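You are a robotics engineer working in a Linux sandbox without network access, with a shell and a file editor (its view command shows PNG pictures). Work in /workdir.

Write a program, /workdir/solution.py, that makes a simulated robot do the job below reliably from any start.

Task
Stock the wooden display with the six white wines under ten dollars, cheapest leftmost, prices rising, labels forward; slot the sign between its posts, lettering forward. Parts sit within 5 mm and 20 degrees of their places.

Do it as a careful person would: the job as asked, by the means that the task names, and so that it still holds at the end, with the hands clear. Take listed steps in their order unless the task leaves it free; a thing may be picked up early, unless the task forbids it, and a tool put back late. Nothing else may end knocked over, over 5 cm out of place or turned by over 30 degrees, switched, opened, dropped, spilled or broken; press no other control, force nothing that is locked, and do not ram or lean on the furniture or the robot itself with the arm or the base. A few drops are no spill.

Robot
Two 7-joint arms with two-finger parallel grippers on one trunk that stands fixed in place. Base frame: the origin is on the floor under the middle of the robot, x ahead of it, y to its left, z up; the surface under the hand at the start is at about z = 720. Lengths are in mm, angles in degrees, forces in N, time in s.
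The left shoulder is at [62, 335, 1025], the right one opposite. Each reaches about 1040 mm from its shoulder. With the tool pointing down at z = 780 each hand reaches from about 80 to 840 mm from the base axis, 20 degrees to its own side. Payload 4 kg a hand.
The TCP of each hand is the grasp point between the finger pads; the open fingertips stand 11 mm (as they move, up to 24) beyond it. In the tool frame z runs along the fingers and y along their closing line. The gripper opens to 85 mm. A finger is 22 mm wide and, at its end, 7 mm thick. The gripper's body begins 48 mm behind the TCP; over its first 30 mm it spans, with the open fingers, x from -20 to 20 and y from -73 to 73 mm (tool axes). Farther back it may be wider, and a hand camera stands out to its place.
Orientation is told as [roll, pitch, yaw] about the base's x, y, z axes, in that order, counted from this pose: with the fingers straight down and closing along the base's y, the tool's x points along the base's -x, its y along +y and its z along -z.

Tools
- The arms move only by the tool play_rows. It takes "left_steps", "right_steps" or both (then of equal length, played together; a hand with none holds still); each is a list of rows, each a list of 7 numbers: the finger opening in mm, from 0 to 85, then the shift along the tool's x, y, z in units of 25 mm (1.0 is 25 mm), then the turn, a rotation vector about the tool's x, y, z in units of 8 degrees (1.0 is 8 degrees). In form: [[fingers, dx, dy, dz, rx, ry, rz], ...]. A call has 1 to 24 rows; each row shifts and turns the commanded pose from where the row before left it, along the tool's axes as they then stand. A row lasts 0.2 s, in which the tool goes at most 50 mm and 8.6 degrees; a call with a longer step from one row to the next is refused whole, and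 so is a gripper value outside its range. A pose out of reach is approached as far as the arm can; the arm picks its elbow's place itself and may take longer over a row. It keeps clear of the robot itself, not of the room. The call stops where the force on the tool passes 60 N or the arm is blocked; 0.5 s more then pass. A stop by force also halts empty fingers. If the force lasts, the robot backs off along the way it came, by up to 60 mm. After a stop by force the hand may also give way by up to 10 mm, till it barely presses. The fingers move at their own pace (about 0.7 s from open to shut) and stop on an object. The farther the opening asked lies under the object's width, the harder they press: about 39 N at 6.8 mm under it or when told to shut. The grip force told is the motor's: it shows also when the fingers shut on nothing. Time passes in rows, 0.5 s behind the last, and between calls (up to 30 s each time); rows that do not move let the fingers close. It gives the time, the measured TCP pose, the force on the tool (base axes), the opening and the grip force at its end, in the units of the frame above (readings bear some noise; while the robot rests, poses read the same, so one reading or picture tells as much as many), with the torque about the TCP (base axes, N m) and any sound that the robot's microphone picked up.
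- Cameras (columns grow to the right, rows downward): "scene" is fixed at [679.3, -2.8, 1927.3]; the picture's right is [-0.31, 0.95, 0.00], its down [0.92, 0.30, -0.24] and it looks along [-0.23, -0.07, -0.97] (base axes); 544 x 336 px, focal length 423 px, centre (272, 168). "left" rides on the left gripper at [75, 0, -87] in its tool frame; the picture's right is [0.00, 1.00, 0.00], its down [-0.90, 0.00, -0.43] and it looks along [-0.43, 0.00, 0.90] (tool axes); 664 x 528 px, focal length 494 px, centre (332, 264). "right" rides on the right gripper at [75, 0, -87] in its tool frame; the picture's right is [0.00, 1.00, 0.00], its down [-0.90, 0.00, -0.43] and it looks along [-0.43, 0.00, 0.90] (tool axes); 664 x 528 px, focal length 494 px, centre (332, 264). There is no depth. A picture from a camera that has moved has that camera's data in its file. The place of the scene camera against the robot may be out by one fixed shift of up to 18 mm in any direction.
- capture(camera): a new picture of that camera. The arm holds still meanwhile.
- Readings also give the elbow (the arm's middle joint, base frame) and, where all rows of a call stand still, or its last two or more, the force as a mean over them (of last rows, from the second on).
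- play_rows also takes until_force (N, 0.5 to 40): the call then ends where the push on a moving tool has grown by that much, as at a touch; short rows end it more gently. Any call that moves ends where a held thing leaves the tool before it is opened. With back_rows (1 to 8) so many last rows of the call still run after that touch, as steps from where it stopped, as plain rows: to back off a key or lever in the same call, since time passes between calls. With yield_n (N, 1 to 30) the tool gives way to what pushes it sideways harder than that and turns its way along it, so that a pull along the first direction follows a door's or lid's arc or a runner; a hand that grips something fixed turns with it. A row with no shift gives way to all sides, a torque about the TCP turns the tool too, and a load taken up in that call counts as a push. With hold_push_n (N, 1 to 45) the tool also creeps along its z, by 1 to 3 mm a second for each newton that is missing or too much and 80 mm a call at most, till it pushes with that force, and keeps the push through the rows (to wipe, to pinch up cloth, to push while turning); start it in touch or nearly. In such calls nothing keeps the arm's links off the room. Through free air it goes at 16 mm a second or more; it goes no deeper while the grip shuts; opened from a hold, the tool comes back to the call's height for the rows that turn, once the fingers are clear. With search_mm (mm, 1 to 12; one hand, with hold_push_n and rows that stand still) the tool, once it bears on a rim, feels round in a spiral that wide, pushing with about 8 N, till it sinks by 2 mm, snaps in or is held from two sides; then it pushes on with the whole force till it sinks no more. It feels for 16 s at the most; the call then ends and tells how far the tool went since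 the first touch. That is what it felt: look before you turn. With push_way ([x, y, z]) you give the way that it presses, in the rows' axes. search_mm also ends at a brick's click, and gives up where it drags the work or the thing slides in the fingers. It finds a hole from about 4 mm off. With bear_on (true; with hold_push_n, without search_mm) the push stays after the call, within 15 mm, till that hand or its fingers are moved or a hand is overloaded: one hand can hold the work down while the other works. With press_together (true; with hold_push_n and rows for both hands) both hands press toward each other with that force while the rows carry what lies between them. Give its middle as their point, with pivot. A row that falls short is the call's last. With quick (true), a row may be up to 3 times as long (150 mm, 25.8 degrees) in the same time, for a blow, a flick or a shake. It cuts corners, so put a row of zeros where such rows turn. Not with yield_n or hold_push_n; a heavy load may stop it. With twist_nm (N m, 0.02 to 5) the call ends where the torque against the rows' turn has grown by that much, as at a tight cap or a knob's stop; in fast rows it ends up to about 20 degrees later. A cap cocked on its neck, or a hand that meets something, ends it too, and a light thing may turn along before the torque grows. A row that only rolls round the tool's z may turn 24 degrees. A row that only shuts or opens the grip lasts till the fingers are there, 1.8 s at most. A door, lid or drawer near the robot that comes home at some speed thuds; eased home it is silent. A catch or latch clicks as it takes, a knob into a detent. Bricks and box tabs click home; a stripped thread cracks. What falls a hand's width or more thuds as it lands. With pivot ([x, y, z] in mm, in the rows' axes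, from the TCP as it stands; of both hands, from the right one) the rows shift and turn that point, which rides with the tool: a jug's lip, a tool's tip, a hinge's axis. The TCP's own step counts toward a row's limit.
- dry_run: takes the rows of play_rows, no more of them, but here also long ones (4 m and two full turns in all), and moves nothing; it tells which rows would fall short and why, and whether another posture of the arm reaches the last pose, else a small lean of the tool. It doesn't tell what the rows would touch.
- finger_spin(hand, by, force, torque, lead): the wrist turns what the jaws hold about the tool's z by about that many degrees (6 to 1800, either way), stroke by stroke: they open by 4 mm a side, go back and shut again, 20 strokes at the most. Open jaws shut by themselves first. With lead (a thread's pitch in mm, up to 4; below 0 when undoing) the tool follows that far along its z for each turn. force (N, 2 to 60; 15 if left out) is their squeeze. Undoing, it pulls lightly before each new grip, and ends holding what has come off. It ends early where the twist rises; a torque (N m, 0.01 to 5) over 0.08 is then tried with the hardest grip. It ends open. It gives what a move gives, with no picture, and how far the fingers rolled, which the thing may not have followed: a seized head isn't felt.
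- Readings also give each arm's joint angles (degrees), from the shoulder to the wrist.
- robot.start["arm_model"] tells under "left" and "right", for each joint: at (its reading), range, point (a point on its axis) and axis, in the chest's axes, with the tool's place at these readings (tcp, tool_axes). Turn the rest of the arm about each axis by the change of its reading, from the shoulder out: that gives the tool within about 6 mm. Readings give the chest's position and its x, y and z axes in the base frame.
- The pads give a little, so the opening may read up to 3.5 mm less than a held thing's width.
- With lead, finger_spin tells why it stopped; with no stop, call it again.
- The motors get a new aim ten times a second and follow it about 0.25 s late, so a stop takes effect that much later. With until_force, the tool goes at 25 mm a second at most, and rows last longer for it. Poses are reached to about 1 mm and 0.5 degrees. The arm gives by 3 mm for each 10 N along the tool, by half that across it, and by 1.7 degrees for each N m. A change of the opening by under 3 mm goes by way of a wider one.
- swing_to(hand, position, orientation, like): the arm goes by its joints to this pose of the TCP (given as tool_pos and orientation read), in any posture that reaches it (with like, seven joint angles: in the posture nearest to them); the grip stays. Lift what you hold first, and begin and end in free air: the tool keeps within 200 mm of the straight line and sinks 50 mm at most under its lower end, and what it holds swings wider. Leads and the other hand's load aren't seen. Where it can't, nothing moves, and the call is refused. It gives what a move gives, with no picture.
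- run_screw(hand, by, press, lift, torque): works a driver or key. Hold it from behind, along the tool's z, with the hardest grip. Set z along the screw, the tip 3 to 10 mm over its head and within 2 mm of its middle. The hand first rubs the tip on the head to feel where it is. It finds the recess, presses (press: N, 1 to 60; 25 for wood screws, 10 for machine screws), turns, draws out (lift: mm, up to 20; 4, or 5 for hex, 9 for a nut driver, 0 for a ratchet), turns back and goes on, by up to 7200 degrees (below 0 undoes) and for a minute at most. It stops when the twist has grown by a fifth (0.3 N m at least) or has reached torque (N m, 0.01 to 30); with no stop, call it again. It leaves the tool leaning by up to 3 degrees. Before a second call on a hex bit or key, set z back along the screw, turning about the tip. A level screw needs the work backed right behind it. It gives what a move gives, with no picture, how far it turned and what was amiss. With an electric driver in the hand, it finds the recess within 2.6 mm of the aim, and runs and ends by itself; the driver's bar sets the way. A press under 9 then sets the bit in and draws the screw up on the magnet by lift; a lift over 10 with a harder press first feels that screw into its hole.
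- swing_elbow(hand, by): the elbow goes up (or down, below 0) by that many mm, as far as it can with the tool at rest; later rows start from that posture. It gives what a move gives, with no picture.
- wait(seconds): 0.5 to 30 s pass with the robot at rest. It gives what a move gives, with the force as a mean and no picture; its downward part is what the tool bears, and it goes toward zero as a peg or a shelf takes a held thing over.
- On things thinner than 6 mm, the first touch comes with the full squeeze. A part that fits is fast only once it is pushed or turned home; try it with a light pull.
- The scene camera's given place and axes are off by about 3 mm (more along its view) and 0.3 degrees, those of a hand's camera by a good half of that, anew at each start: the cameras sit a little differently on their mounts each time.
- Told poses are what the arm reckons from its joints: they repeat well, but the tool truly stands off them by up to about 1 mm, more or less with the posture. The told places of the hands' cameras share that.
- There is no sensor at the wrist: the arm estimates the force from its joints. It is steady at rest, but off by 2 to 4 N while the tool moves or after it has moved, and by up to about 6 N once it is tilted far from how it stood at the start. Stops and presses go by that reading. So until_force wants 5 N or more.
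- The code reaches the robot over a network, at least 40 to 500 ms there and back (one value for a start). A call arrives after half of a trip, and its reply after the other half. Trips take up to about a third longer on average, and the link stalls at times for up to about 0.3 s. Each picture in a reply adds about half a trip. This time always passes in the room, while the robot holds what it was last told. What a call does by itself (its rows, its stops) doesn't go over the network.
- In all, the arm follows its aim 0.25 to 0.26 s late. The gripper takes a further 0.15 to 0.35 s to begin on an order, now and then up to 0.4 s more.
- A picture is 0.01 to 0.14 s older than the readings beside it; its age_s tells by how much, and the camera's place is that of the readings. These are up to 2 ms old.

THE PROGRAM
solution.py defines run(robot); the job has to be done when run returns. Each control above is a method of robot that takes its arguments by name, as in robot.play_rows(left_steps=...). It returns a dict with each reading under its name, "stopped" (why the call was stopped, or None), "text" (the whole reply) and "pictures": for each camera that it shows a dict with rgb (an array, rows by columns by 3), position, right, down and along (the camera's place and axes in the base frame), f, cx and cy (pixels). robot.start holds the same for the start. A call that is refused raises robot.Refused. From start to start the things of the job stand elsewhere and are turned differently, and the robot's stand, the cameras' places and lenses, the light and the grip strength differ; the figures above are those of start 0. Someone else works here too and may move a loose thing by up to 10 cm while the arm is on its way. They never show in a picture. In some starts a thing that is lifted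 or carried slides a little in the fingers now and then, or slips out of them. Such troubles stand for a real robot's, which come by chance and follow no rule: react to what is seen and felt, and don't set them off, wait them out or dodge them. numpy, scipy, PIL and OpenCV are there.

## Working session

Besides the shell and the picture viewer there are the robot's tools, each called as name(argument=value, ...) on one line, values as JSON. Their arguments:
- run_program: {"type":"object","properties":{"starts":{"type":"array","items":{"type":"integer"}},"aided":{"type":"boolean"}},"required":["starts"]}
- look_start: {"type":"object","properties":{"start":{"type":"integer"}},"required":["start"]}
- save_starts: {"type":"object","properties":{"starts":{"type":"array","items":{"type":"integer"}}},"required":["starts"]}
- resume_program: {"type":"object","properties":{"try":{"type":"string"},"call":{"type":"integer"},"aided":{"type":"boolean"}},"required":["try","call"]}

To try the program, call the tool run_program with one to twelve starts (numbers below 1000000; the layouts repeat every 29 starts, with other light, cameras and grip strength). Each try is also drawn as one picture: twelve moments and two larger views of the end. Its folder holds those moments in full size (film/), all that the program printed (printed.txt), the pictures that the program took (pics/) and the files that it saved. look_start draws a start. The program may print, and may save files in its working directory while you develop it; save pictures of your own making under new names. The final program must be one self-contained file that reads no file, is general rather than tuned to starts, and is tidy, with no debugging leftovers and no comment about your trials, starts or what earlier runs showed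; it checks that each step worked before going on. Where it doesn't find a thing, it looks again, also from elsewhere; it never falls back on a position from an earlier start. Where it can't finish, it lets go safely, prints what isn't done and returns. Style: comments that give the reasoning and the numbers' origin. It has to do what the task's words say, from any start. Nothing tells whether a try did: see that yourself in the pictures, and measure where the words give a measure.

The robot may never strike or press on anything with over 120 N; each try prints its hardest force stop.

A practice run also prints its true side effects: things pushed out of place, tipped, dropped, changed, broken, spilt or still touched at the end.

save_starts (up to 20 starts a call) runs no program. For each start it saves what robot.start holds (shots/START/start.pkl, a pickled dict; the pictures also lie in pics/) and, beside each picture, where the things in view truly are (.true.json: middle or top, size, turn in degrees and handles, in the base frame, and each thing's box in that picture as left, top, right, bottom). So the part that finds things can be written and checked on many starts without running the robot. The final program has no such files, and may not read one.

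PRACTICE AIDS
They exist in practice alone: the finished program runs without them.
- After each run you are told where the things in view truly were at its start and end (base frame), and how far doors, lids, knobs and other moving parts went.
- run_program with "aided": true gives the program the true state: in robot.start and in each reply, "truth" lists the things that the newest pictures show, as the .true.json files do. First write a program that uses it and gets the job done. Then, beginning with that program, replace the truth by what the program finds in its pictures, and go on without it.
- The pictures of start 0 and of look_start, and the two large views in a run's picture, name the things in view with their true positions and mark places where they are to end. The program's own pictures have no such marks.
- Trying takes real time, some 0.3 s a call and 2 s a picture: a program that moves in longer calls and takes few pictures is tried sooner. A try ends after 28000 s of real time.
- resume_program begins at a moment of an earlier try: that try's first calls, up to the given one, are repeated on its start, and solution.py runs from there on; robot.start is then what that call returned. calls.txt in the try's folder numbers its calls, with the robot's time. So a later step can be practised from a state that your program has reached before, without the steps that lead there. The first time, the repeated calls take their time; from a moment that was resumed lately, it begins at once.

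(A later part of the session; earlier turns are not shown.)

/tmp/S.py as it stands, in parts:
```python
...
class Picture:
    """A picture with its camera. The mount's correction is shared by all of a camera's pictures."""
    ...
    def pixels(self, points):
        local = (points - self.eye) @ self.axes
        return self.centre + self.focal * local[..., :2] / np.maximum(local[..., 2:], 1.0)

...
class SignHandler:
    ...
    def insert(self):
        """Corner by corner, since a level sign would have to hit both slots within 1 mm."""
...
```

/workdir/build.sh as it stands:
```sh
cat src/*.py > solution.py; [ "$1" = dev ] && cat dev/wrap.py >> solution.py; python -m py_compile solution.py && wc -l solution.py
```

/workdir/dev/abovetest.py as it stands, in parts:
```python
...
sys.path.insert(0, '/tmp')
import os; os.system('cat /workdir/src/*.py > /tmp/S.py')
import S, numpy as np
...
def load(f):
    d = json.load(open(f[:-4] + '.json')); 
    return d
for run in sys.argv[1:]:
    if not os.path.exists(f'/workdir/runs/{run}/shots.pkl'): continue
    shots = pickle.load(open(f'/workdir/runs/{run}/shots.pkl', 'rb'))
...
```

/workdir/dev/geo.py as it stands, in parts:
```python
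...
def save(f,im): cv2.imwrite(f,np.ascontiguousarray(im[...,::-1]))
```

run_program(starts=[20,21,22,23,24,25,26,27,28,1021,2033,3057])

```text
start 20: the program ran to its end; ended at 680 s after 416 calls; force stops 0; side effects: none; picture: runs/043_start20/film.png
truly, at the start (base frame, mm): pinot gris bottle middle [378.0, 428.0, 868.0], turned -105.0 degrees; riesling bottle middle [607.0, -477.0, 868.0], turned 22.0 degrees; chenin blanc bottle middle [581.0, -606.0, 868.0], turned 139.0 degrees; chardonnay bottle middle [485.0, 28.0, 868.0], turned 133.0 degrees; sauvignon blanc bottle middle [717.0, 315.0, 868.0], turned 92.0 degrees; viognier bottle middle [326.0, -459.0, 868.0], turned 125.0 degrees; chalkboard sign middle [365.0, -85.0, 773.0], turned -90.0 degrees; muscadet bottle middle [339.0, -333.0, 868.0], turned -114.0 degrees; merlot bottle middle [339.0, 293.0, 868.0], turned -76.0 degrees
truly, at the end (base frame, mm): pinot gris bottle middle [570.0, 140.0, 886.0], turned -92.0 degrees; riesling bottle middle [568.0, 50.0, 886.0], turned -92.0 degrees; chenin blanc bottle middle [570.0, -40.0, 886.0], turned -89.0 degrees; chardonnay bottle middle [571.0, -131.0, 886.0], turned -90.0 degrees; sauvignon blanc bottle middle [571.0, -221.0, 886.0], turned -90.0 degrees; viognier bottle middle [569.0, -310.0, 886.0], turned -89.0 degrees; chalkboard sign middle [650.0, -86.0, 1093.0], turned -90.0 degrees; merlot bottle middle [339.0, 293.0, 868.0], turned -76.0 degrees; semillon bottle middle [530.0, 402.0, 868.0], turned -60.0 degrees; gamay bottle middle [340.0, -591.0, 868.0], turned -130.0 degrees
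Trouble: the bottle for $6.99 at (605, -471) seems to have been moved.
Done: from the left $5.99, $6.99, $7.49, $8.49, $8.99, $9.79, and the sign is up.

start 21: the program ran to its end; ended at 662 s after 390 calls; force stops 0; side effects: none; picture: runs/043_start21/film.png
truly, at the start (base frame, mm): pinot gris bottle middle [368.0, 424.0, 868.0], turned 117.0 degrees; riesling bottle middle [791.0, -324.0, 868.0], turned -116.0 degrees; chenin blanc bottle middle [599.0, -513.0, 868.0], turned -42.0 degrees; chardonnay bottle middle [471.0, 260.0, 868.0], turned -45.0 degrees; sauvignon blanc bottle middle [738.0, 289.0, 868.0], turned 54.0 degrees; viognier bottle middle [389.0, -450.0, 868.0], turned -89.0 degrees; chalkboard sign middle [365.0, -85.0, 773.0], turned -90.0 degrees; merlot bottle middle [339.0, 294.0, 868.0], turned -76.0 degrees; muscadet bottle middle [339.0, -333.0, 868.0], turned -114.0 degrees; semillon bottle middle [530.0, 402.0, 868.0], turned -60.0 degrees
truly, at the end (base frame, mm): pinot gris bottle middle [570.0, 140.0, 886.0], turned -92.0 degrees; riesling bottle middle [569.0, 49.0, 886.0], turned -91.0 degrees; chenin blanc bottle middle [571.0, -42.0, 886.0], turned -90.0 degrees; chardonnay bottle middle [570.0, -130.0, 886.0], turned -91.0 degrees; sauvignon blanc bottle middle [569.0, -220.0, 886.0], turned -88.0 degrees; viognier bottle middle [570.0, -311.0, 886.0], turned -89.0 degrees; chalkboard sign middle [650.0, -86.0, 1093.0], turned -90.0 degrees; merlot bottle middle [339.0, 294.0, 868.0], turned -76.0 degrees; semillon bottle middle [530.0, 402.0, 868.0], turned -60.0 degrees; gamay bottle middle [340.0, -591.0, 868.0], turned -130.0 degrees
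Done: from the left $5.99, $6.99, $7.49, $8.49, $8.99, $9.79, and the sign is up.

start 22: the program ran to its end; ended at 724 s after 384 calls; force stops 0; side effects: none; picture: runs/043_start22/film.png
truly, at the start (base frame, mm): pinot gris bottle middle [375.0, 222.0, 868.0], turned 56.0 degrees; riesling bottle middle [756.0, -342.0, 868.0], turned 107.0 degrees; chenin blanc bottle middle [590.0, -490.0, 868.0], turned -146.0 degrees; chardonnay bottle middle [250.0, 74.0, 868.0], turned -85.0 degrees; sauvignon blanc bottle middle [780.0, 255.0, 868.0], turned 146.0 degrees; viognier bottle middle [406.0, -412.0, 868.0], turned -88.0 degrees; chalkboard sign middle [315.0, -35.0, 773.0], turned -90.0 degrees; muscadet bottle middle [289.0, -283.0, 868.0], turned -114.0 degrees; merlot bottle middle [289.0, 343.0, 868.0], turned -76.0 degrees
truly, at the end (base frame, mm): pinot gris bottle middle [520.0, 190.0, 886.0], turned -89.0 degrees; riesling bottle middle [520.0, 102.0, 886.0], turned -91.0 degrees; chenin blanc bottle middle [521.0, 11.0, 886.0], turned -88.0 degrees; chardonnay bottle middle [520.0, -79.0, 886.0], turned -91.0 degrees; sauvignon blanc bottle middle [519.0, -170.0, 886.0], turned -93.0 degrees; viognier bottle middle [520.0, -259.0, 886.0], turned -90.0 degrees; chalkboard sign middle [600.0, -36.0, 1093.0], turned -90.0 degrees; semillon bottle middle [480.0, 452.0, 868.0], turned -60.0 degrees; merlot bottle middle [289.0, 343.0, 868.0], turned -76.0 degrees
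Done: from the left $5.99, $6.99, $7.49, $8.49, $8.99, $9.79, and the sign is up.

start 23: the program ran to its end; ended at 643 s after 337 calls; force stops 0; side effects: none; picture: runs/043_start23/film.png
truly, at the start (base frame, mm): pinot gris bottle middle [361.0, 560.0, 868.0], turned 8.0 degrees; riesling bottle middle [717.0, -354.0, 868.0], turned 132.0 degrees; chenin blanc bottle middle [591.0, -424.0, 868.0], turned 171.0 degrees; chardonnay bottle middle [476.0, 411.0, 868.0], turned -162.0 degrees; sauvignon blanc bottle middle [719.0, 157.0, 868.0], turned 135.0 degrees; viognier bottle middle [480.0, -250.0, 868.0], turned 133.0 degrees; chalkboard sign middle [365.0, 65.0, 773.0], turned -90.0 degrees; muscadet bottle middle [339.0, -183.0, 868.0], turned -114.0 degrees
truly, at the end (base frame, mm): pinot gris bottle middle [567.0, 289.0, 886.0], turned -90.0 degrees; riesling bottle middle [569.0, 201.0, 886.0], turned -85.0 degrees; chenin blanc bottle middle [568.0, 111.0, 886.0], turned -89.0 degrees; chardonnay bottle middle [571.0, 21.0, 886.0], turned -91.0 degrees; sauvignon blanc bottle middle [568.0, -70.0, 886.0], turned -89.0 degrees; viognier bottle middle [569.0, -158.0, 886.0], turned -91.0 degrees; chalkboard sign middle [651.0, 64.0, 1092.0], turned -90.0 degrees; merlot bottle middle [339.0, 443.0, 868.0], turned -76.0 degrees; semillon bottle middle [530.0, 552.0, 868.0], turned -60.0 degrees; gamay bottle middle [340.0, -441.0, 868.0], turned -130.0 degrees
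Done: from the left $5.99, $6.99, $7.49, $8.49, $8.99, $9.79, and the sign is up.

start 24: the program ran to its end; ended at 637 s after 355 calls; force stops 0; side effects: none; picture: runs/043_start24/film.png
truly, at the start (base frame, mm): pinot gris bottle middle [392.0, 420.0, 868.0], turned -84.0 degrees; riesling bottle middle [583.0, -500.0, 868.0], turned 80.0 degrees; chenin blanc bottle middle [475.0, -616.0, 868.0], turned 38.0 degrees; chardonnay bottle middle [444.0, -36.0, 868.0], turned -161.0 degrees; sauvignon blanc bottle middle [759.0, 279.0, 868.0], turned -127.0 degrees; viognier bottle middle [399.0, -464.0, 868.0], turned -102.0 degrees; chalkboard sign middle [365.0, -85.0, 773.0], turned -90.0 degrees; merlot bottle middle [339.0, 293.0, 868.0], turned -76.0 degrees; muscadet bottle middle [339.0, -333.0, 868.0], turned -114.0 degrees
truly, at the end (base frame, mm): pinot gris bottle middle [571.0, 139.0, 886.0], turned -90.0 degrees; riesling bottle middle [571.0, 51.0, 886.0], turned -91.0 degrees; chenin blanc bottle middle [569.0, -41.0, 886.0], turned -90.0 degrees; chardonnay bottle middle [569.0, -130.0, 886.0], turned -91.0 degrees; sauvignon blanc bottle middle [570.0, -221.0, 886.0], turned -87.0 degrees; viognier bottle middle [570.0, -309.0, 886.0], turned -89.0 degrees; chalkboard sign middle [651.0, -86.0, 1092.0], turned -90.0 degrees; semillon bottle middle [530.0, 402.0, 868.0], turned -60.0 degrees; merlot bottle middle [339.0, 293.0, 868.0], turned -76.0 degrees; gamay bottle middle [340.0, -591.0, 868.0], turned -130.0 degrees
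Done: from the left $5.99, $6.99, $7.49, $8.49, $8.99, $9.79, and the sign is up.

start 25: the program ran to its end; ended at 461 s after 278 calls; force stops 0; side effects: none; picture: runs/043_start25/film.png
truly, at the start (base frame, mm): pinot gris bottle middle [294.0, 676.0, 868.0], turned -83.0 degrees; riesling bottle middle [560.0, -151.0, 868.0], turned -167.0 degrees; chenin blanc bottle middle [740.0, -123.0, 868.0], turned -66.0 degrees; chardonnay bottle middle [422.0, 211.0, 868.0], turned -12.0 degrees; sauvignon blanc bottle middle [537.0, 527.0, 868.0], turned -165.0 degrees; viognier bottle middle [420.0, -303.0, 868.0], turned -111.0 degrees; chalkboard sign middle [315.0, 165.0, 773.0], turned -90.0 degrees; muscadet bottle middle [289.0, -83.0, 868.0], turned -114.0 degrees; merlot bottle middle [289.0, 543.0, 868.0], turned -76.0 degrees
truly, at the end (base frame, mm): pinot gris bottle middle [520.0, 390.0, 886.0], turned -91.0 degrees; riesling bottle middle [560.0, -151.0, 868.0], turned -167.0 degrees; chenin blanc bottle middle [517.0, 211.0, 886.0], turned -92.0 degrees; chardonnay bottle middle [519.0, 120.0, 886.0], turned -88.0 degrees; sauvignon blanc bottle middle [520.0, 28.0, 886.0], turned -87.0 degrees; viognier bottle middle [519.0, -59.0, 886.0], turned -91.0 degrees; chalkboard sign middle [315.0, 165.0, 773.0], turned -90.0 degrees; semillon bottle middle [480.0, 652.0, 868.0], turned -60.0 degrees; merlot bottle middle [289.0, 543.0, 868.0], turned -76.0 degrees
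Not done: the bottle for $6.99 at (561, -157) isn't in its place.
Not done: the sign isn't slotted.

start 26: the program ran to its end; ended at 1327 s after 825 calls; force stops 0; side effects: none; picture: runs/043_start26/film.png
truly, at the start (base frame, mm): pinot gris bottle middle [355.0, 526.0, 868.0], turned -134.0 degrees; riesling bottle middle [554.0, -328.0, 868.0], turned -56.0 degrees; chenin blanc bottle middle [535.0, -480.0, 868.0], turned -75.0 degrees; chardonnay bottle middle [451.0, 111.0, 868.0], turned -1.0 degrees; sauvignon blanc bottle middle [639.0, 334.0, 868.0], turned 44.0 degrees; viognier bottle middle [418.0, -359.0, 868.0], turned -143.0 degrees; chalkboard sign middle [365.0, 15.0, 773.0], turned -90.0 degrees; merlot bottle middle [339.0, 393.0, 868.0], turned -76.0 degrees; muscadet bottle middle [339.0, -233.0, 868.0], turned -114.0 degrees; semillon bottle middle [530.0, 502.0, 868.0], turned -60.0 degrees
truly, at the end (base frame, mm): pinot gris bottle middle [570.0, 240.0, 886.0], turned -89.0 degrees; riesling bottle middle [571.0, 151.0, 886.0], turned -96.0 degrees; chenin blanc bottle middle [567.0, 61.0, 886.0], turned -90.0 degrees; chardonnay bottle middle [570.0, -31.0, 886.0], turned -89.0 degrees; sauvignon blanc bottle middle [545.0, 354.0, 868.0], turned 45.0 degrees; viognier bottle middle [571.0, -211.0, 886.0], turned -90.0 degrees; chalkboard sign middle [365.0, 15.0, 773.0], turned -90.0 degrees; merlot bottle middle [339.0, 393.0, 868.0], turned -76.0 degrees; semillon bottle middle [530.0, 502.0, 868.0], turned -60.0 degrees; gamay bottle middle [340.0, -491.0, 868.0], turned -130.0 degrees
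Trouble: the bottle at (540, -478) seems to have been moved.
Trouble: the sign seems to have been moved.
Trouble: the bottle for $8.99 at (636, 337) slid far down in the fingers.
Trouble: the bottle for $5.99 at (576, 239) seems to have been moved.
Trouble: the bottle for $5.99 at (576, 239) seems to have been moved.
Trouble: the bottle for $5.99 at (576, 239) seems to have been moved.
Trouble: the bottle for $5.99 at (576, 239) seems to have been moved.
Trouble: the bottle for $5.99 at (576, 240) seems to have been moved.
Trouble: the bottle for $5.99 at (576, 239) seems to have been moved.
Trouble: the bottle for $5.99 at (577, 240) seems to have been moved.
Trouble: the bottle for $5.99 at (576, 240) seems to have been moved.
Trouble: the bottle for $5.99 at (576, 239) seems to have been moved.
Trouble: the bottle for $5.99 at (576, 239) seems to have been moved.
Not done: the bottle for $8.99 at (542, 358) isn't in its place.
Not done: the sign isn't slotted.

start 27: the program ran to its end; ended at 726 s after 370 calls; force stops 0; side effects: none; picture: runs/043_start27/film.png
truly, at the start (base frame, mm): pinot gris bottle middle [287.0, 212.0, 868.0], turned 63.0 degrees; riesling bottle middle [672.0, -177.0, 868.0], turned 64.0 degrees; chenin blanc bottle middle [464.0, -378.0, 868.0], turned 147.0 degrees; chardonnay bottle middle [472.0, 322.0, 868.0], turned 16.0 degrees; sauvignon blanc bottle middle [677.0, 289.0, 868.0], turned 33.0 degrees; viognier bottle middle [426.0, -526.0, 868.0], turned -61.0 degrees; chalkboard sign middle [315.0, -35.0, 773.0], turned -90.0 degrees; muscadet bottle middle [289.0, -283.0, 868.0], turned -114.0 degrees; merlot bottle middle [289.0, 343.0, 868.0], turned -76.0 degrees
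truly, at the end (base frame, mm): pinot gris bottle middle [520.0, 191.0, 886.0], turned -90.0 degrees; riesling bottle middle [519.0, 102.0, 886.0], turned -91.0 degrees; chenin blanc bottle middle [520.0, 10.0, 886.0], turned -90.0 degrees; chardonnay bottle middle [520.0, -79.0, 886.0], turned -88.0 degrees; sauvignon blanc bottle middle [519.0, -168.0, 886.0], turned -91.0 degrees; viognier bottle middle [520.0, -259.0, 886.0], turned -89.0 degrees; chalkboard sign middle [601.0, -36.0, 1092.0], turned -90.0 degrees; semillon bottle middle [480.0, 452.0, 868.0], turned -60.0 degrees; merlot bottle middle [289.0, 343.0, 868.0], turned -76.0 degrees
Done: from the left $5.99, $6.99, $7.49, $8.49, $8.99, $9.79, and the sign is up.

start 28: the program ran to its end; ended at 762 s after 405 calls; force stops 0; side effects: none; picture: runs/043_start28/film.png
truly, at the start (base frame, mm): pinot gris bottle middle [379.0, 533.0, 868.0], turned -126.0 degrees; riesling bottle middle [814.0, 12.0, 868.0], turned 108.0 degrees; chenin blanc bottle middle [499.0, -462.0, 868.0], turned 176.0 degrees; chardonnay bottle middle [370.0, 275.0, 868.0], turned 116.0 degrees; sauvignon blanc bottle middle [476.0, 99.0, 868.0], turned 109.0 degrees; viognier bottle middle [467.0, -310.0, 868.0], turned 33.0 degrees; chalkboard sign middle [365.0, 15.0, 773.0], turned -90.0 degrees; muscadet bottle middle [339.0, -233.0, 868.0], turned -114.0 degrees; merlot bottle middle [339.0, 393.0, 868.0], turned -76.0 degrees
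truly, at the end (base frame, mm): pinot gris bottle middle [571.0, 241.0, 886.0], turned -92.0 degrees; riesling bottle middle [569.0, 151.0, 886.0], turned -92.0 degrees; chenin blanc bottle middle [570.0, 62.0, 886.0], turned -91.0 degrees; chardonnay bottle middle [568.0, -30.0, 886.0], turned -90.0 degrees; sauvignon blanc bottle middle [569.0, -120.0, 886.0], turned -92.0 degrees; viognier bottle middle [569.0, -208.0, 886.0], turned -92.0 degrees; chalkboard sign middle [650.0, 14.0, 1093.0], turned -90.0 degrees; merlot bottle middle [339.0, 393.0, 868.0], turned -76.0 degrees; semillon bottle middle [530.0, 502.0, 868.0], turned -60.0 degrees; gamay bottle middle [340.0, -491.0, 868.0], turned -130.0 degrees
Trouble: the sign seems to have been moved.
Done: from the left $5.99, $6.99, $7.49, $8.49, $8.99, $9.79, and the sign is up.

start 1021: the program ran to its end; ended at 871 s after 549 calls; force stops 0; side effects: none; picture: runs/043_start1021/film.png
truly, at the start (base frame, mm): pinot gris bottle middle [412.0, 408.0, 868.0], turned 88.0 degrees; riesling bottle middle [481.0, -221.0, 868.0], turned -4.0 degrees; chenin blanc bottle middle [746.0, -237.0, 868.0], turned 104.0 degrees; chardonnay bottle middle [438.0, 156.0, 868.0], turned -12.0 degrees; sauvignon blanc bottle middle [736.0, 276.0, 868.0], turned -139.0 degrees; viognier bottle middle [639.0, -443.0, 868.0], turned -142.0 degrees; chalkboard sign middle [365.0, -85.0, 773.0], turned -90.0 degrees; merlot bottle middle [339.0, 293.0, 868.0], turned -76.0 degrees; semillon bottle middle [530.0, 402.0, 868.0], turned -60.0 degrees; muscadet bottle middle [339.0, -333.0, 868.0], turned -114.0 degrees
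truly, at the end (base frame, mm): pinot gris bottle middle [569.0, 139.0, 886.0], turned -90.0 degrees; riesling bottle middle [568.0, 52.0, 886.0], turned -88.0 degrees; chenin blanc bottle middle [567.0, -39.0, 886.0], turned -93.0 degrees; chardonnay bottle middle [568.0, -130.0, 886.0], turned -90.0 degrees; sauvignon blanc bottle middle [569.0, -219.0, 886.0], turned -93.0 degrees; viognier bottle middle [570.0, -310.0, 886.0], turned -89.0 degrees; chalkboard sign middle [649.0, -86.0, 1093.0], turned -90.0 degrees; merlot bottle middle [339.0, 293.0, 868.0], turned -76.0 degrees; semillon bottle middle [530.0, 402.0, 868.0], turned -60.0 degrees; gamay bottle middle [340.0, -591.0, 868.0], turned -130.0 degrees; muscadet bottle middle [339.0, -333.0, 868.0], turned -114.0 degrees
Trouble: the bottle for $9.79 at (643, -448) slid far down in the fingers.
Trouble: the bottle for $8.49 at (440, 161) slid far down in the fingers.
Trouble: the bottle for $8.99 at (740, 272) slipped in the fingers.
Done: from the left $5.99, $6.99, $7.49, $8.49, $8.99, $9.79, and the sign is up.

start 2033: the program ran to its end; ended at 699 s after 334 calls; force stops 0; side effects: none; picture: runs/043_start2033/film.png
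truly, at the start (base frame, mm): pinot gris bottle middle [406.0, 334.0, 868.0], turned 161.0 degrees; riesling bottle middle [408.0, -302.0, 868.0], turned 0.0 degrees; chenin blanc bottle middle [693.0, -292.0, 868.0], turned -71.0 degrees; chardonnay bottle middle [404.0, 111.0, 868.0], turned -87.0 degrees; sauvignon blanc bottle middle [776.0, 283.0, 868.0], turned 4.0 degrees; viognier bottle middle [509.0, -463.0, 868.0], turned -43.0 degrees; chalkboard sign middle [315.0, 15.0, 773.0], turned -90.0 degrees; muscadet bottle middle [289.0, -233.0, 868.0], turned -114.0 degrees; merlot bottle middle [289.0, 393.0, 868.0], turned -76.0 degrees; semillon bottle middle [480.0, 502.0, 868.0], turned -60.0 degrees
truly, at the end (base frame, mm): pinot gris bottle middle [519.0, 240.0, 886.0], turned -91.0 degrees; riesling bottle middle [517.0, 150.0, 886.0], turned -89.0 degrees; chenin blanc bottle middle [520.0, 60.0, 886.0], turned -89.0 degrees; chardonnay bottle middle [519.0, -31.0, 886.0], turned -91.0 degrees; sauvignon blanc bottle middle [518.0, -121.0, 886.0], turned -90.0 degrees; viognier bottle middle [521.0, -211.0, 886.0], turned -91.0 degrees; chalkboard sign middle [601.0, 14.0, 1092.0], turned -90.0 degrees; semillon bottle middle [480.0, 502.0, 868.0], turned -60.0 degrees; merlot bottle middle [289.0, 393.0, 868.0], turned -76.0 degrees
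Done: from the left $5.99, $6.99, $7.49, $8.49, $8.99, $9.79, and the sign is up.

start 3057: the program ran to its end; ended at 685 s after 363 calls; force stops 0; side effects: none; picture: runs/043_start3057/film.png
truly, at the start (base frame, mm): pinot gris bottle middle [355.0, 460.0, 868.0], turned -172.0 degrees; riesling bottle middle [467.0, -149.0, 868.0], turned -103.0 degrees; chenin blanc bottle middle [743.0, -325.0, 868.0], turned 105.0 degrees; chardonnay bottle middle [478.0, 227.0, 868.0], turned 4.0 degrees; sauvignon blanc bottle middle [614.0, 300.0, 868.0], turned -41.0 degrees; viognier bottle middle [622.0, -423.0, 868.0], turned 80.0 degrees; chalkboard sign middle [365.0, -35.0, 773.0], turned -90.0 degrees; merlot bottle middle [339.0, 344.0, 868.0], turned -76.0 degrees; muscadet bottle middle [339.0, -283.0, 868.0], turned -114.0 degrees; semillon bottle middle [530.0, 452.0, 868.0], turned -60.0 degrees
truly, at the end (base frame, mm): pinot gris bottle middle [570.0, 191.0, 886.0], turned -92.0 degrees; riesling bottle middle [567.0, 99.0, 886.0], turned -90.0 degrees; chenin blanc bottle middle [570.0, 12.0, 886.0], turned -91.0 degrees; chardonnay bottle middle [568.0, -80.0, 886.0], turned -90.0 degrees; sauvignon blanc bottle middle [570.0, -169.0, 886.0], turned -91.0 degrees; viognier bottle middle [571.0, -259.0, 886.0], turned -90.0 degrees; chalkboard sign middle [650.0, -36.0, 1093.0], turned -90.0 degrees; merlot bottle middle [339.0, 344.0, 868.0], turned -76.0 degrees; semillon bottle middle [530.0, 452.0, 868.0], turned -60.0 degrees; gamay bottle middle [340.0, -541.0, 868.0], turned -130.0 degrees
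Done: from the left $5.99, $6.99, $7.49, $8.49, $8.99, $9.79, and the sign is up.
```

```bash
cd /workdir && cp solution.py tmp/solution_v1_22of24.py && tail -30 runs/043_start25/calls.txt | awk '{printf "%s %s %s; ", $1,$2,$4}'; echo; ls runs/043_start26/pics/*scene.png | xargs -n1 basename | tr '\n' ' '; sh build.sh dev
```

```text
249 430.5 capture; 250 431.4 capture; 251 432.4 capture; 252 433.4 capture; 253 434.4 capture; 254 435.4 capture; 255 436.3 capture; 256 437.2 capture; 257 438.2 capture; 258 439.2 capture; 259 440.1 capture; 260 441.2 capture; 261 442.1 capture; 262 443.1 capture; 263 444.0 capture; 264 445.0 capture; 265 445.9 capture; 266 446.9 capture; 267 447.8 capture; 268 448.8 capture; 269 449.8 capture; 270 450.7 capture; 271 451.6 capture; 272 452.5 capture; 273 453.4 capture; 274 454.4 capture; 275 455.4 capture; 276 457.9 play_rows; 277 459.8 play_rows; 278 461.0 play_rows; 
000_scene.png 009_scene.png 060_scene.png 066_scene.png 072_scene.png 079_scene.png 083_scene.png 086_scene.png 133_scene.png 137_scene.png 144_scene.png 153_scene.png 161_scene.png 166_scene.png 183_scene.png 187_scene.png 189_scene.png 233_scene.png 236_scene.png 254_scene.png 257_scene.png 276_scene.png 281_scene.png 300_scene.png 347_scene.png 351_scene.png 372_scene.png 377_scene.png 400_scene.png 404_scene.png 407_scene.png 453_scene.png 457_scene.png 460_scene.png 504_scene.png 508_scene.png 511_scene.png 557_scene.png 561_scene.png 564_scene.png 610_scene.png 614_scene.png 617_scene.png 661_scene.png 665_scene.png 668_scene.png 708_scene.png 712_scene.png 715_scene.png 761_scene.png 765_scene.png 768_scene.png 811_scene.png 815_scene.png 818_scene.png 861_scene.png 865_scene.png 2207 solution.py
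```

View /workdir/runs/043_start26/film.png

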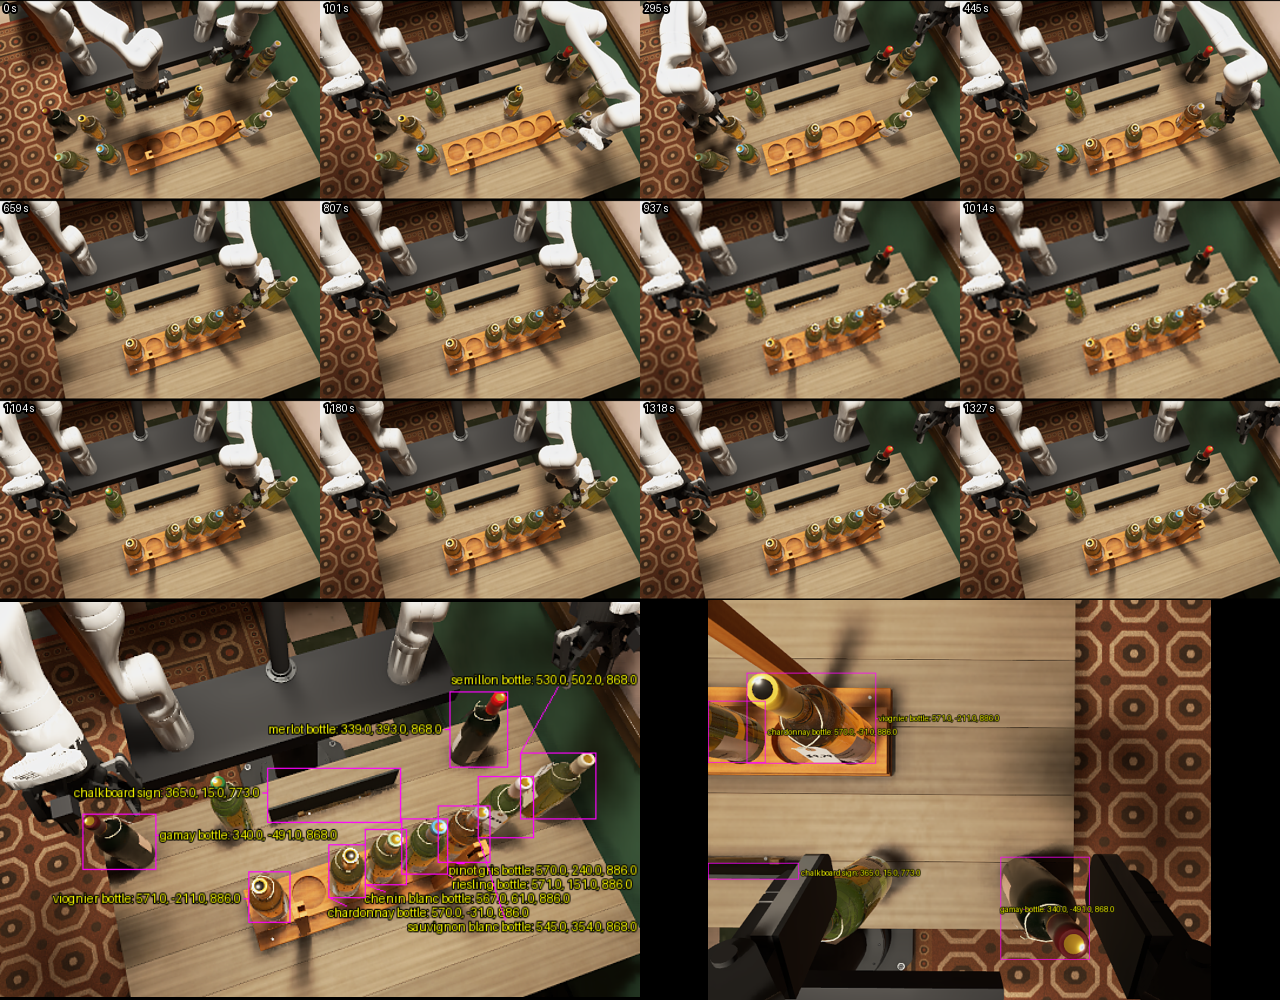

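View /workdir/runs/043_start25/film.png

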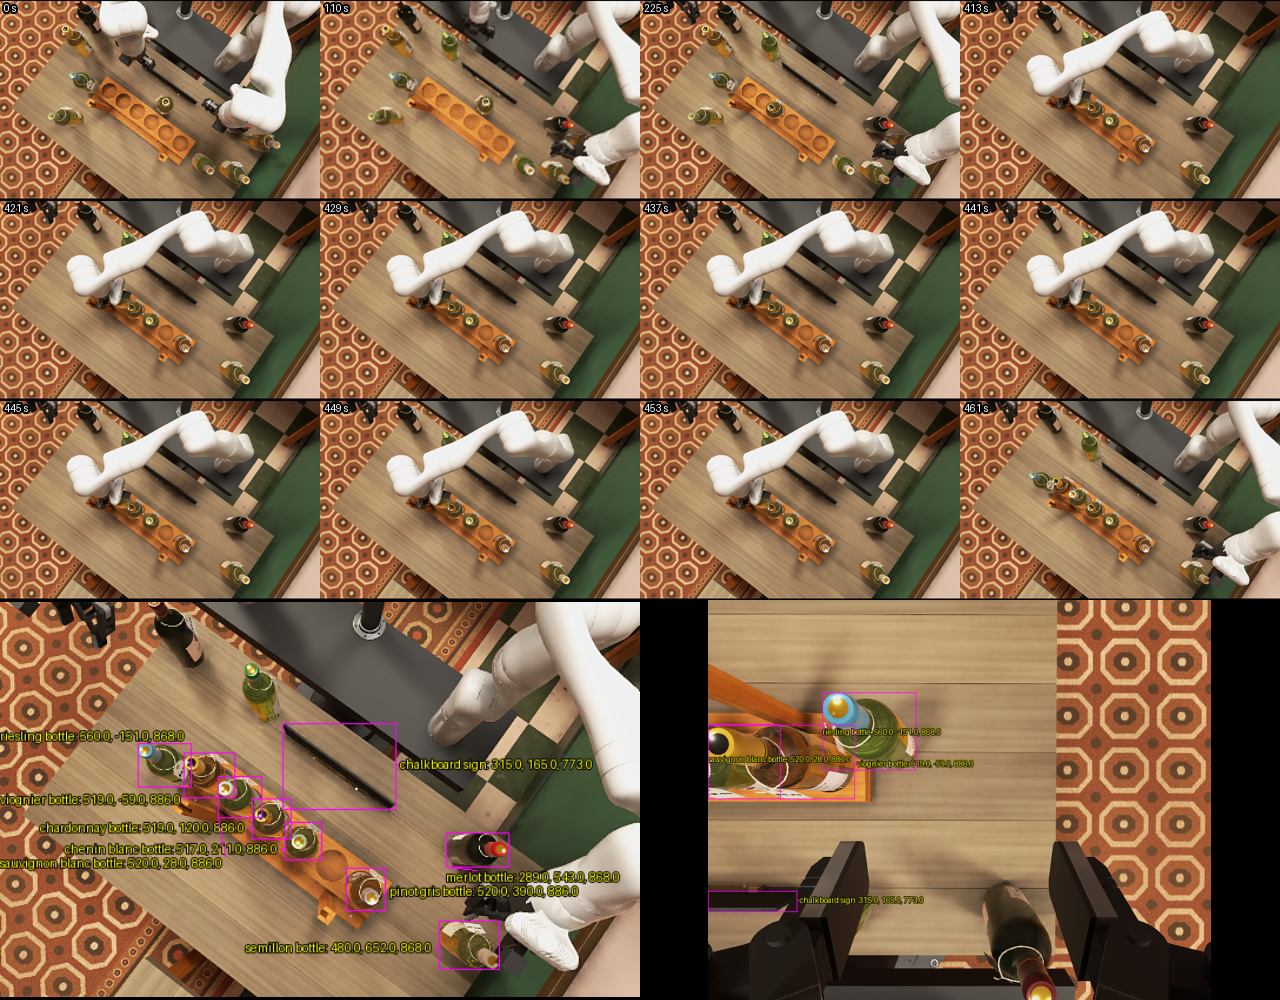

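run_program(starts=[25,26,20,28,93], aided=true)

```text
start 25: the program ran to its end; ended at 459 s after 272 calls; force stops 0; side effects: none; picture: runs/044_start25/film.png
truly, at the start (base frame, mm): pinot gris bottle middle [294.0, 676.0, 868.0], turned -83.0 degrees; riesling bottle middle [560.0, -151.0, 868.0], turned -167.0 degrees; chenin blanc bottle middle [740.0, -123.0, 868.0], turned -66.0 degrees; chardonnay bottle middle [422.0, 211.0, 868.0], turned -12.0 degrees; sauvignon blanc bottle middle [537.0, 527.0, 868.0], turned -165.0 degrees; viognier bottle middle [420.0, -303.0, 868.0], turned -111.0 degrees; chalkboard sign middle [315.0, 165.0, 773.0], turned -90.0 degrees; muscadet bottle middle [289.0, -83.0, 868.0], turned -114.0 degrees; merlot bottle middle [289.0, 543.0, 868.0], turned -76.0 degrees
truly, at the end (base frame, mm): pinot gris bottle middle [521.0, 390.0, 886.0], turned -92.0 degrees; riesling bottle middle [560.0, -151.0, 868.0], turned -167.0 degrees; chenin blanc bottle middle [521.0, 209.0, 886.0], turned -93.0 degrees; chardonnay bottle middle [520.0, 118.0, 886.0], turned -89.0 degrees; sauvignon blanc bottle middle [517.0, 31.0, 886.0], turned -89.0 degrees; viognier bottle middle [521.0, -60.0, 886.0], turned -90.0 degrees; chalkboard sign middle [315.0, 165.0, 773.0], turned -90.0 degrees; semillon bottle middle [480.0, 652.0, 868.0], turned -60.0 degrees; merlot bottle middle [289.0, 543.0, 868.0], turned -76.0 degrees
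Not done: the bottle for $6.99 at (561, -157) isn't in its place.
Not done: the sign isn't slotted.

start 26: the program ran to its end; ended at 1031 s after 585 calls; force stops 0; side effects: none; picture: runs/044_start26/film.png
truly, at the start (base frame, mm): pinot gris bottle middle [355.0, 526.0, 868.0], turned -134.0 degrees; riesling bottle middle [554.0, -328.0, 868.0], turned -56.0 degrees; chenin blanc bottle middle [535.0, -480.0, 868.0], turned -75.0 degrees; chardonnay bottle middle [451.0, 111.0, 868.0], turned -1.0 degrees; sauvignon blanc bottle middle [639.0, 334.0, 868.0], turned 44.0 degrees; viognier bottle middle [418.0, -359.0, 868.0], turned -143.0 degrees; chalkboard sign middle [365.0, 15.0, 773.0], turned -90.0 degrees; merlot bottle middle [339.0, 393.0, 868.0], turned -76.0 degrees; muscadet bottle middle [339.0, -233.0, 868.0], turned -114.0 degrees; semillon bottle middle [530.0, 502.0, 868.0], turned -60.0 degrees
truly, at the end (base frame, mm): pinot gris bottle middle [567.0, 242.0, 886.0], turned -93.0 degrees; riesling bottle middle [571.0, 151.0, 886.0], turned -89.0 degrees; chenin blanc bottle middle [568.0, 60.0, 886.0], turned -91.0 degrees; chardonnay bottle middle [570.0, -31.0, 886.0], turned -89.0 degrees; sauvignon blanc bottle middle [571.0, -120.0, 886.0], turned -92.0 degrees; viognier bottle middle [570.0, -212.0, 886.0], turned -89.0 degrees; chalkboard sign middle [651.0, 14.0, 1092.0], turned -90.0 degrees; merlot bottle middle [339.0, 393.0, 868.0], turned -76.0 degrees; semillon bottle middle [530.0, 502.0, 868.0], turned -60.0 degrees; gamay bottle middle [340.0, -491.0, 868.0], turned -130.0 degrees
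Trouble: the bottle at (540, -478) seems to have been moved.
Trouble: the bottle for $10.99 at (344, -235) seems to have been moved.
Trouble: the bottle for $9.79 at (421, -363) slipped in the fingers.
Trouble: the bottle for $6.99 at (559, -324) slid far down in the fingers.
Trouble: the bottle for $7.49 at (540, -479) slipped in the fingers.
Done: from the left $5.99, $6.99, $7.49, $8.49, $8.99, $9.79, and the sign is up.

start 20: the program ran to its end; ended at 680 s after 410 calls; force stops 0; side effects: none; picture: runs/044_start20/film.png
truly, at the start (base frame, mm): pinot gris bottle middle [378.0, 428.0, 868.0], turned -105.0 degrees; riesling bottle middle [607.0, -477.0, 868.0], turned 22.0 degrees; chenin blanc bottle middle [581.0, -606.0, 868.0], turned 139.0 degrees; chardonnay bottle middle [485.0, 28.0, 868.0], turned 133.0 degrees; sauvignon blanc bottle middle [717.0, 315.0, 868.0], turned 92.0 degrees; viognier bottle middle [326.0, -459.0, 868.0], turned 125.0 degrees; chalkboard sign middle [365.0, -85.0, 773.0], turned -90.0 degrees; muscadet bottle middle [339.0, -333.0, 868.0], turned -114.0 degrees; merlot bottle middle [339.0, 293.0, 868.0], turned -76.0 degrees
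truly, at the end (base frame, mm): pinot gris bottle middle [569.0, 140.0, 886.0], turned -93.0 degrees; riesling bottle middle [570.0, 52.0, 886.0], turned -92.0 degrees; chenin blanc bottle middle [570.0, -40.0, 886.0], turned -90.0 degrees; chardonnay bottle middle [570.0, -130.0, 886.0], turned -91.0 degrees; sauvignon blanc bottle middle [570.0, -220.0, 886.0], turned -90.0 degrees; viognier bottle middle [569.0, -309.0, 886.0], turned -89.0 degrees; chalkboard sign middle [650.0, -86.0, 1093.0], turned -90.0 degrees; merlot bottle middle [339.0, 293.0, 868.0], turned -76.0 degrees; semillon bottle middle [530.0, 402.0, 868.0], turned -60.0 degrees; gamay bottle middle [340.0, -591.0, 868.0], turned -130.0 degrees; muscadet bottle middle [339.0, -333.0, 868.0], turned -114.0 degrees
Trouble: the bottle for $6.99 at (606, -471) seems to have been moved.
Done: from the left $5.99, $6.99, $7.49, $8.49, $8.99, $9.79, and the sign is up.

start 28: the program ran to its end; ended at 747 s after 390 calls; force stops 0; side effects: none; picture: runs/044_start28/film.png
truly, at the start (base frame, mm): pinot gris bottle middle [379.0, 533.0, 868.0], turned -126.0 degrees; riesling bottle middle [814.0, 12.0, 868.0], turned 108.0 degrees; chenin blanc bottle middle [499.0, -462.0, 868.0], turned 176.0 degrees; chardonnay bottle middle [370.0, 275.0, 868.0], turned 116.0 degrees; sauvignon blanc bottle middle [476.0, 99.0, 868.0], turned 109.0 degrees; viognier bottle middle [467.0, -310.0, 868.0], turned 33.0 degrees; chalkboard sign middle [365.0, 15.0, 773.0], turned -90.0 degrees; muscadet bottle middle [339.0, -233.0, 868.0], turned -114.0 degrees; merlot bottle middle [339.0, 393.0, 868.0], turned -76.0 degrees
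truly, at the end (base frame, mm): pinot gris bottle middle [570.0, 240.0, 886.0], turned -92.0 degrees; riesling bottle middle [568.0, 149.0, 886.0], turned -91.0 degrees; chenin blanc bottle middle [569.0, 61.0, 886.0], turned -90.0 degrees; chardonnay bottle middle [569.0, -31.0, 886.0], turned -91.0 degrees; sauvignon blanc bottle middle [568.0, -118.0, 886.0], turned -91.0 degrees; viognier bottle middle [569.0, -208.0, 886.0], turned -92.0 degrees; chalkboard sign middle [650.0, 14.0, 1092.0], turned -90.0 degrees; merlot bottle middle [339.0, 393.0, 868.0], turned -76.0 degrees; semillon bottle middle [530.0, 502.0, 868.0], turned -60.0 degrees; gamay bottle middle [340.0, -491.0, 868.0], turned -130.0 degrees
Trouble: the sign seems to have been moved.
Done: from the left $5.99, $6.99, $7.49, $8.49, $8.99, $9.79, and the sign is up.

start 93: the program ran to its end; ended at 623 s after 378 calls; force stops 0; side effects: none; picture: runs/044_start93/film.png
truly, at the start (base frame, mm): pinot gris bottle middle [412.0, 408.0, 868.0], turned 88.0 degrees; riesling bottle middle [481.0, -221.0, 868.0], turned -4.0 degrees; chenin blanc bottle middle [746.0, -237.0, 868.0], turned 104.0 degrees; chardonnay bottle middle [438.0, 156.0, 868.0], turned -12.0 degrees; sauvignon blanc bottle middle [736.0, 276.0, 868.0], turned -139.0 degrees; viognier bottle middle [639.0, -443.0, 868.0], turned -142.0 degrees; chalkboard sign middle [365.0, -85.0, 773.0], turned -90.0 degrees; merlot bottle middle [339.0, 293.0, 868.0], turned -76.0 degrees; muscadet bottle middle [339.0, -333.0, 868.0], turned -114.0 degrees; semillon bottle middle [530.0, 402.0, 868.0], turned -60.0 degrees
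truly, at the end (base frame, mm): pinot gris bottle middle [570.0, 140.0, 886.0], turned -90.0 degrees; riesling bottle middle [567.0, 50.0, 886.0], turned -90.0 degrees; chenin blanc bottle middle [567.0, -38.0, 886.0], turned -92.0 degrees; chardonnay bottle middle [568.0, -130.0, 886.0], turned -92.0 degrees; sauvignon blanc bottle middle [570.0, -220.0, 886.0], turned -94.0 degrees; viognier bottle middle [569.0, -311.0, 886.0], turned -90.0 degrees; chalkboard sign middle [651.0, -86.0, 1092.0], turned -90.0 degrees; semillon bottle middle [530.0, 402.0, 868.0], turned -60.0 degrees; merlot bottle middle [339.0, 293.0, 868.0], turned -76.0 degrees; gamay bottle middle [340.0, -591.0, 868.0], turned -130.0 degrees
Done: from the left $5.99, $6.99, $7.49, $8.49, $8.99, $9.79, and the sign is up.
```

```bash
cd /workdir; grep "MOVE\|SURVEY\|raised" runs/044_start25/log.txt | cut -c1-220 | head -14; echo ...; grep MOVE runs/044_start25/log.txt | tail -3 | cut -c1-220; sed -n 2,12p runs/044_start25/log.txt | cut -c1-120; for r in 26 20 28; do echo == $r; grep -B2 "raised in check_un" runs/044_start$r/log.txt | cut -c1-200; done; grep -n "play_rows" runs/044_start25/joints.txt | tail -7 | cut -c1-140
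```

```text
[43 65] SURVEY display [524.4 164.9] 0.03 sign [314.8 164. ] 0.03 10
[107 182] MOVE the bottle for $8.49 at (423, 217) left [423. 217. 983.  35.   0.   0.] -> [ 524.  120. 1041.  -41.    0.    0.] cost 435 16
[127 217] MOVE the bottle for $7.49 at (745, -120) right [ 745. -120.  983.   10.   45.    0.] -> [ 524.  210. 1041.  -14.   45.    0.] cost 1236 40
[156 276] MOVE the bottle for $9.79 at (425, -305) right [ 425. -305.  983.  -30.    0.    0.] -> [ 525.  -60. 1041.  -10.    0.    0.] cost 701 31
[178 315] MOVE the bottle for $5.99 at (298, 676) left [298. 676. 983.  20.   0.   0.] -> [ 524.  390. 1041.   12.    0.    0.] cost 786 30
[199 354] MOVE the bottle for $8.99 at (538, 521) left [538. 521. 983.  35.   0.   0.] -> [ 525.   30. 1041.  111.    0.    0.] cost 1355 56
[224 406] MOVE the bottle for $6.99 at (561, -157) left [ 561. -157.  983.  -25.   30.    0.] -> [ 524.  300. 1041.   51.   30.    0.] cost 1866 56
[225 406] MOVE the bottle for $6.99 at (561, -157) left [ 561. -157.  983.  -25.   30.    0.] -> [ 524.  300. 1041.   51.   30.    0.] cost 2366 56
[226 406] MOVE the bottle for $6.99 at (561, -157) left [ 561. -157.  983.  -25.   30.    0.] -> [ 524.  300. 1041.   51.   30.    0.] cost 2866 56
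[227 406] MOVE the bottle for $6.99 at (561, -157) left [ 561. -157.  983.  -25.   30.    0.] -> [ 524.  300. 1041.   51.   30.    0.] cost 3366 56
[228 406] MOVE the bottle for $6.99 at (561, -157) left [ 561. -157.  983.  -25.   30.    0.] -> [ 524.  300. 1041.   51.   30.    0.] cost 3866 56
[229 406] MOVE the bottle for $6.99 at (561, -157) left [ 561. -157.  983.  -25.   30.    0.] -> [ 524.  300. 1041.   51.   30.    0.] cost 4366 56
[230 406] MOVE the bottle for $6.99 at (561, -157) left [ 561. -157.  983.  -25.   30.    0.] -> [ 524.  300. 1041.   51.   30.    0.] cost 4866 56
[231 406] MOVE the bottle for $6.99 at (561, -157) left [ 561. -157.  983.  -25.   30.    0.] -> [ 524.  300. 1041.   51.   30.    0.] cost 5366 56
...
[266 406] MOVE the bottle for $6.99 at (561, -157) left [ 561. -157.  983.  -25.   30.    0.] -> [ 524.  300. 1041.   51.   30.    0.] cost 22866 56
[267 406] MOVE the bottle for $6.99 at (561, -157) left [ 561. -157.  983.  -25.   30.    0.] -> [ 524.  300. 1041.   51.   30.    0.] cost 23366 56
[268 406] MOVE the bottle for $6.99 at (561, -157) left [ 561. -157.  983.  -25.   30.    0.] -> [ 524.  300. 1041.   51.   30.    0.] cost 23866 56
[43 65] SURVEY display [524.4 164.9] 0.03 sign [314.8 164. ] 0.03 10
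[43 65]      the bottle at (561, -157) facing 104 True riesl err [-0.7 -0.2  0. ] f1 tilt 0
[43 65]      the bottle at (745, -120) facing -156 True cheni err [-0.7  0.1  0. ] f0 tilt 0
[43 65]      the bottle at (538, 521) facing 104 True sauvi err [-0.6 -0.1  0. ] f-1 tilt 0
[43 65]      the bottle at (484, 655) facing -150 True sauvi err [-54.5 133.9   0. ] f105 tilt 0
[43 65]      the bottle at (294, -85) facing 156 True viogn err [-131.5  219.9    0. ] f-3 tilt 0
[43 65]      the bottle at (423, 217) facing -104 True chard err [-0.7  0.5  0. ] f-2 tilt 0
[43 65]      the bottle at (425, -305) facing 160 True viogn err [-0.7  0.2  0. ] f1 tilt 0
[43 65]      the bottle at (298, 676) facing -172 True pinot err [-1.6 -0.5  0. ] f1 tilt 0
[43 65]      the bottle at (294, 545) facing -162 False pinot err [  -5.8 -131.8    0. ] f11 tilt 0
[43 65]      the bottle at (294, -345) facing 140 False gamay? err [-0.2 -0.1  0. ] f0 tilt 0
== 26
[59 110] TAG the bottle for $12.49 at (536, 505) 1.60 semil
[65 123] TAG the bottle for $6.99 at (559, -324) 1.60 riesl
[66 123]    raised in check_unmoved the bottle at (540, -478) seems to have been moved
--
[155 283]    close [0.6 1.9] chard err [-1.1  1.   0. ] f-3 tilt 0
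[155 283] MOVE the bottle for $9.79 at (421, -364) right [ 421. -364.  983.  -65.    0.    0.] -> [ 575. -210. 1041.  -11.    0.    0.] cost 582 18
[156 283]    raised in check_unmoved the bottle for $10.99 at (344, -235) seems to have been moved
== 20
[191 324]    close [1.5 0. ] cheni err [0.1 0.  0. ] f0 tilt 0
[191 324] MOVE the bottle for $6.99 at (606, -471) right [ 606. -471.  983.   85.   15.    0.] -> [ 575.   50. 1041.  -27.   15.    0.] cost 1562 51
[192 324]    raised in check_unmoved the bottle for $6.99 at (606, -471) seems to have been moved
== 28
[145 266]    close [0.5 2. ] sauvi err [ 1.4 -0.1  0. ] f3 tilt 0
[145 266] MOVE the bottle for $5.99 at (383, 533) left [383. 533. 983. -25.   0.   0.] -> [ 575.  242. 1041.    9.    0.    0.] cost 738 30
[151 276]    raised in check_unmoved the sign seems to have been moved
220:220 play_rows stand_at [ 524   32 1042   32   34    0   59    0   87 -144] [ 450 -267 1250   51   -7   31   80   12   82  -18] []
221:221 play_rows stand_at [ 524   32 1001   32   36   -2   65    1   80 -144] [ 450 -267 1250   51   -7   31   80   12   82  -18] []
222:222 play_rows run [ 525   32 1000   32   35   -2   65    1   79 -144] [ 450 -267 1250   51   -7   31   80   12   82  -18] []
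223:223 play_rows run [ 525   32 1075   32   34   -1   53    1   92 -144] [ 450 -268 1250   51   -7   31   80   12   82  -18] []
270:270 play_rows None [ 483  299 1168    5   11  -10   74   14   90  -66] [ 450 -268 1250   51   -7   31   80   12   82  -18] []
271:271 play_rows None [ 460  465 1227  -17    0    4   77   -2   81    5] [ 450 -268 1250   51   -7   31   80   12   82  -18] []
272:272 play_rows None [ 450  532 1249  -27    4   13   71  -16   86   38] [ 450 -267 1250   51   -7   31   80   12   82  -18] []
```

```bash
cd /workdir && cat > dev/alarms.py <<'E'
import sys, json, glob, pickle, re, os
sys.path.insert(0, '/tmp'); os.system('cat /workdir/src/*.py > /tmp/S.py')
import S, numpy as np, cv2
from PIL import Image
def pic(f):
    d = json.load(open(f[:-4] + '.json')); d = d.get('camera', d); d['rgb'] = np.array(Image.open(f).convert('RGB')); return S.Picture(d, np.zeros(6), np.inf)
cases = [('043_start26', None, (576, 239, 738+275)), ('044_start26', 66, (540, -478, 995)), ('044_start26', 156, (344, -235, 995)), ('044_start20', 192, (606, -471, 995)), ('044_start28', 151, (365, 175, 821))]
rows = []
for run, n, p in cases:
    files = sorted(glob.glob(f'/workdir/runs/{run}/pics/*scene.png'), key=lambda f: int(os.path.basename(f).split('_')[0]))
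    if n is None: k = [i for i, f in enumerate(files) if '457_' in f][0]
    else:
        shots = pickle.load(open(f'/workdir/runs/{run}/shots.pkl', 'rb'))
        caps = [l.split() for l in open(f'/workdir/runs/{run}/joints.txt') if l.split()[1] == 'capture']
        sc = [int(c[0]) for c, s in zip(caps, shots) if s[0] == 'scene']
        k = sc.index(n) + 1
    row = []
    for f in files[k - 3:k + 1]:
        P = pic(f); p = np.array(p, float); u, v = P.pixels(p)
        M = np.float32([[4, 0, 150 - 4 * u], [0, 4, 110 - 4 * v]]); im = cv2.warpAffine(P.rgb, M, (300, 220), flags=cv2.INTER_CUBIC)
        c = P.pixels(p + np.array([[-32, -32, 0], [32, -32, 0], [32, 32, 0], [-32, 32, 0]])); cv2.polylines(im, [np.int32((c - [u, v]) * 4 + [150, 110])], True, (0, 255, 255), 1)
        row.append(im)
    rows.append(np.hstack(row))
Image.fromarray(np.vstack(rows)).save('/workdir/tmp/alarms.png')
E
python dev/alarms.py
```

```text
(no output)
```

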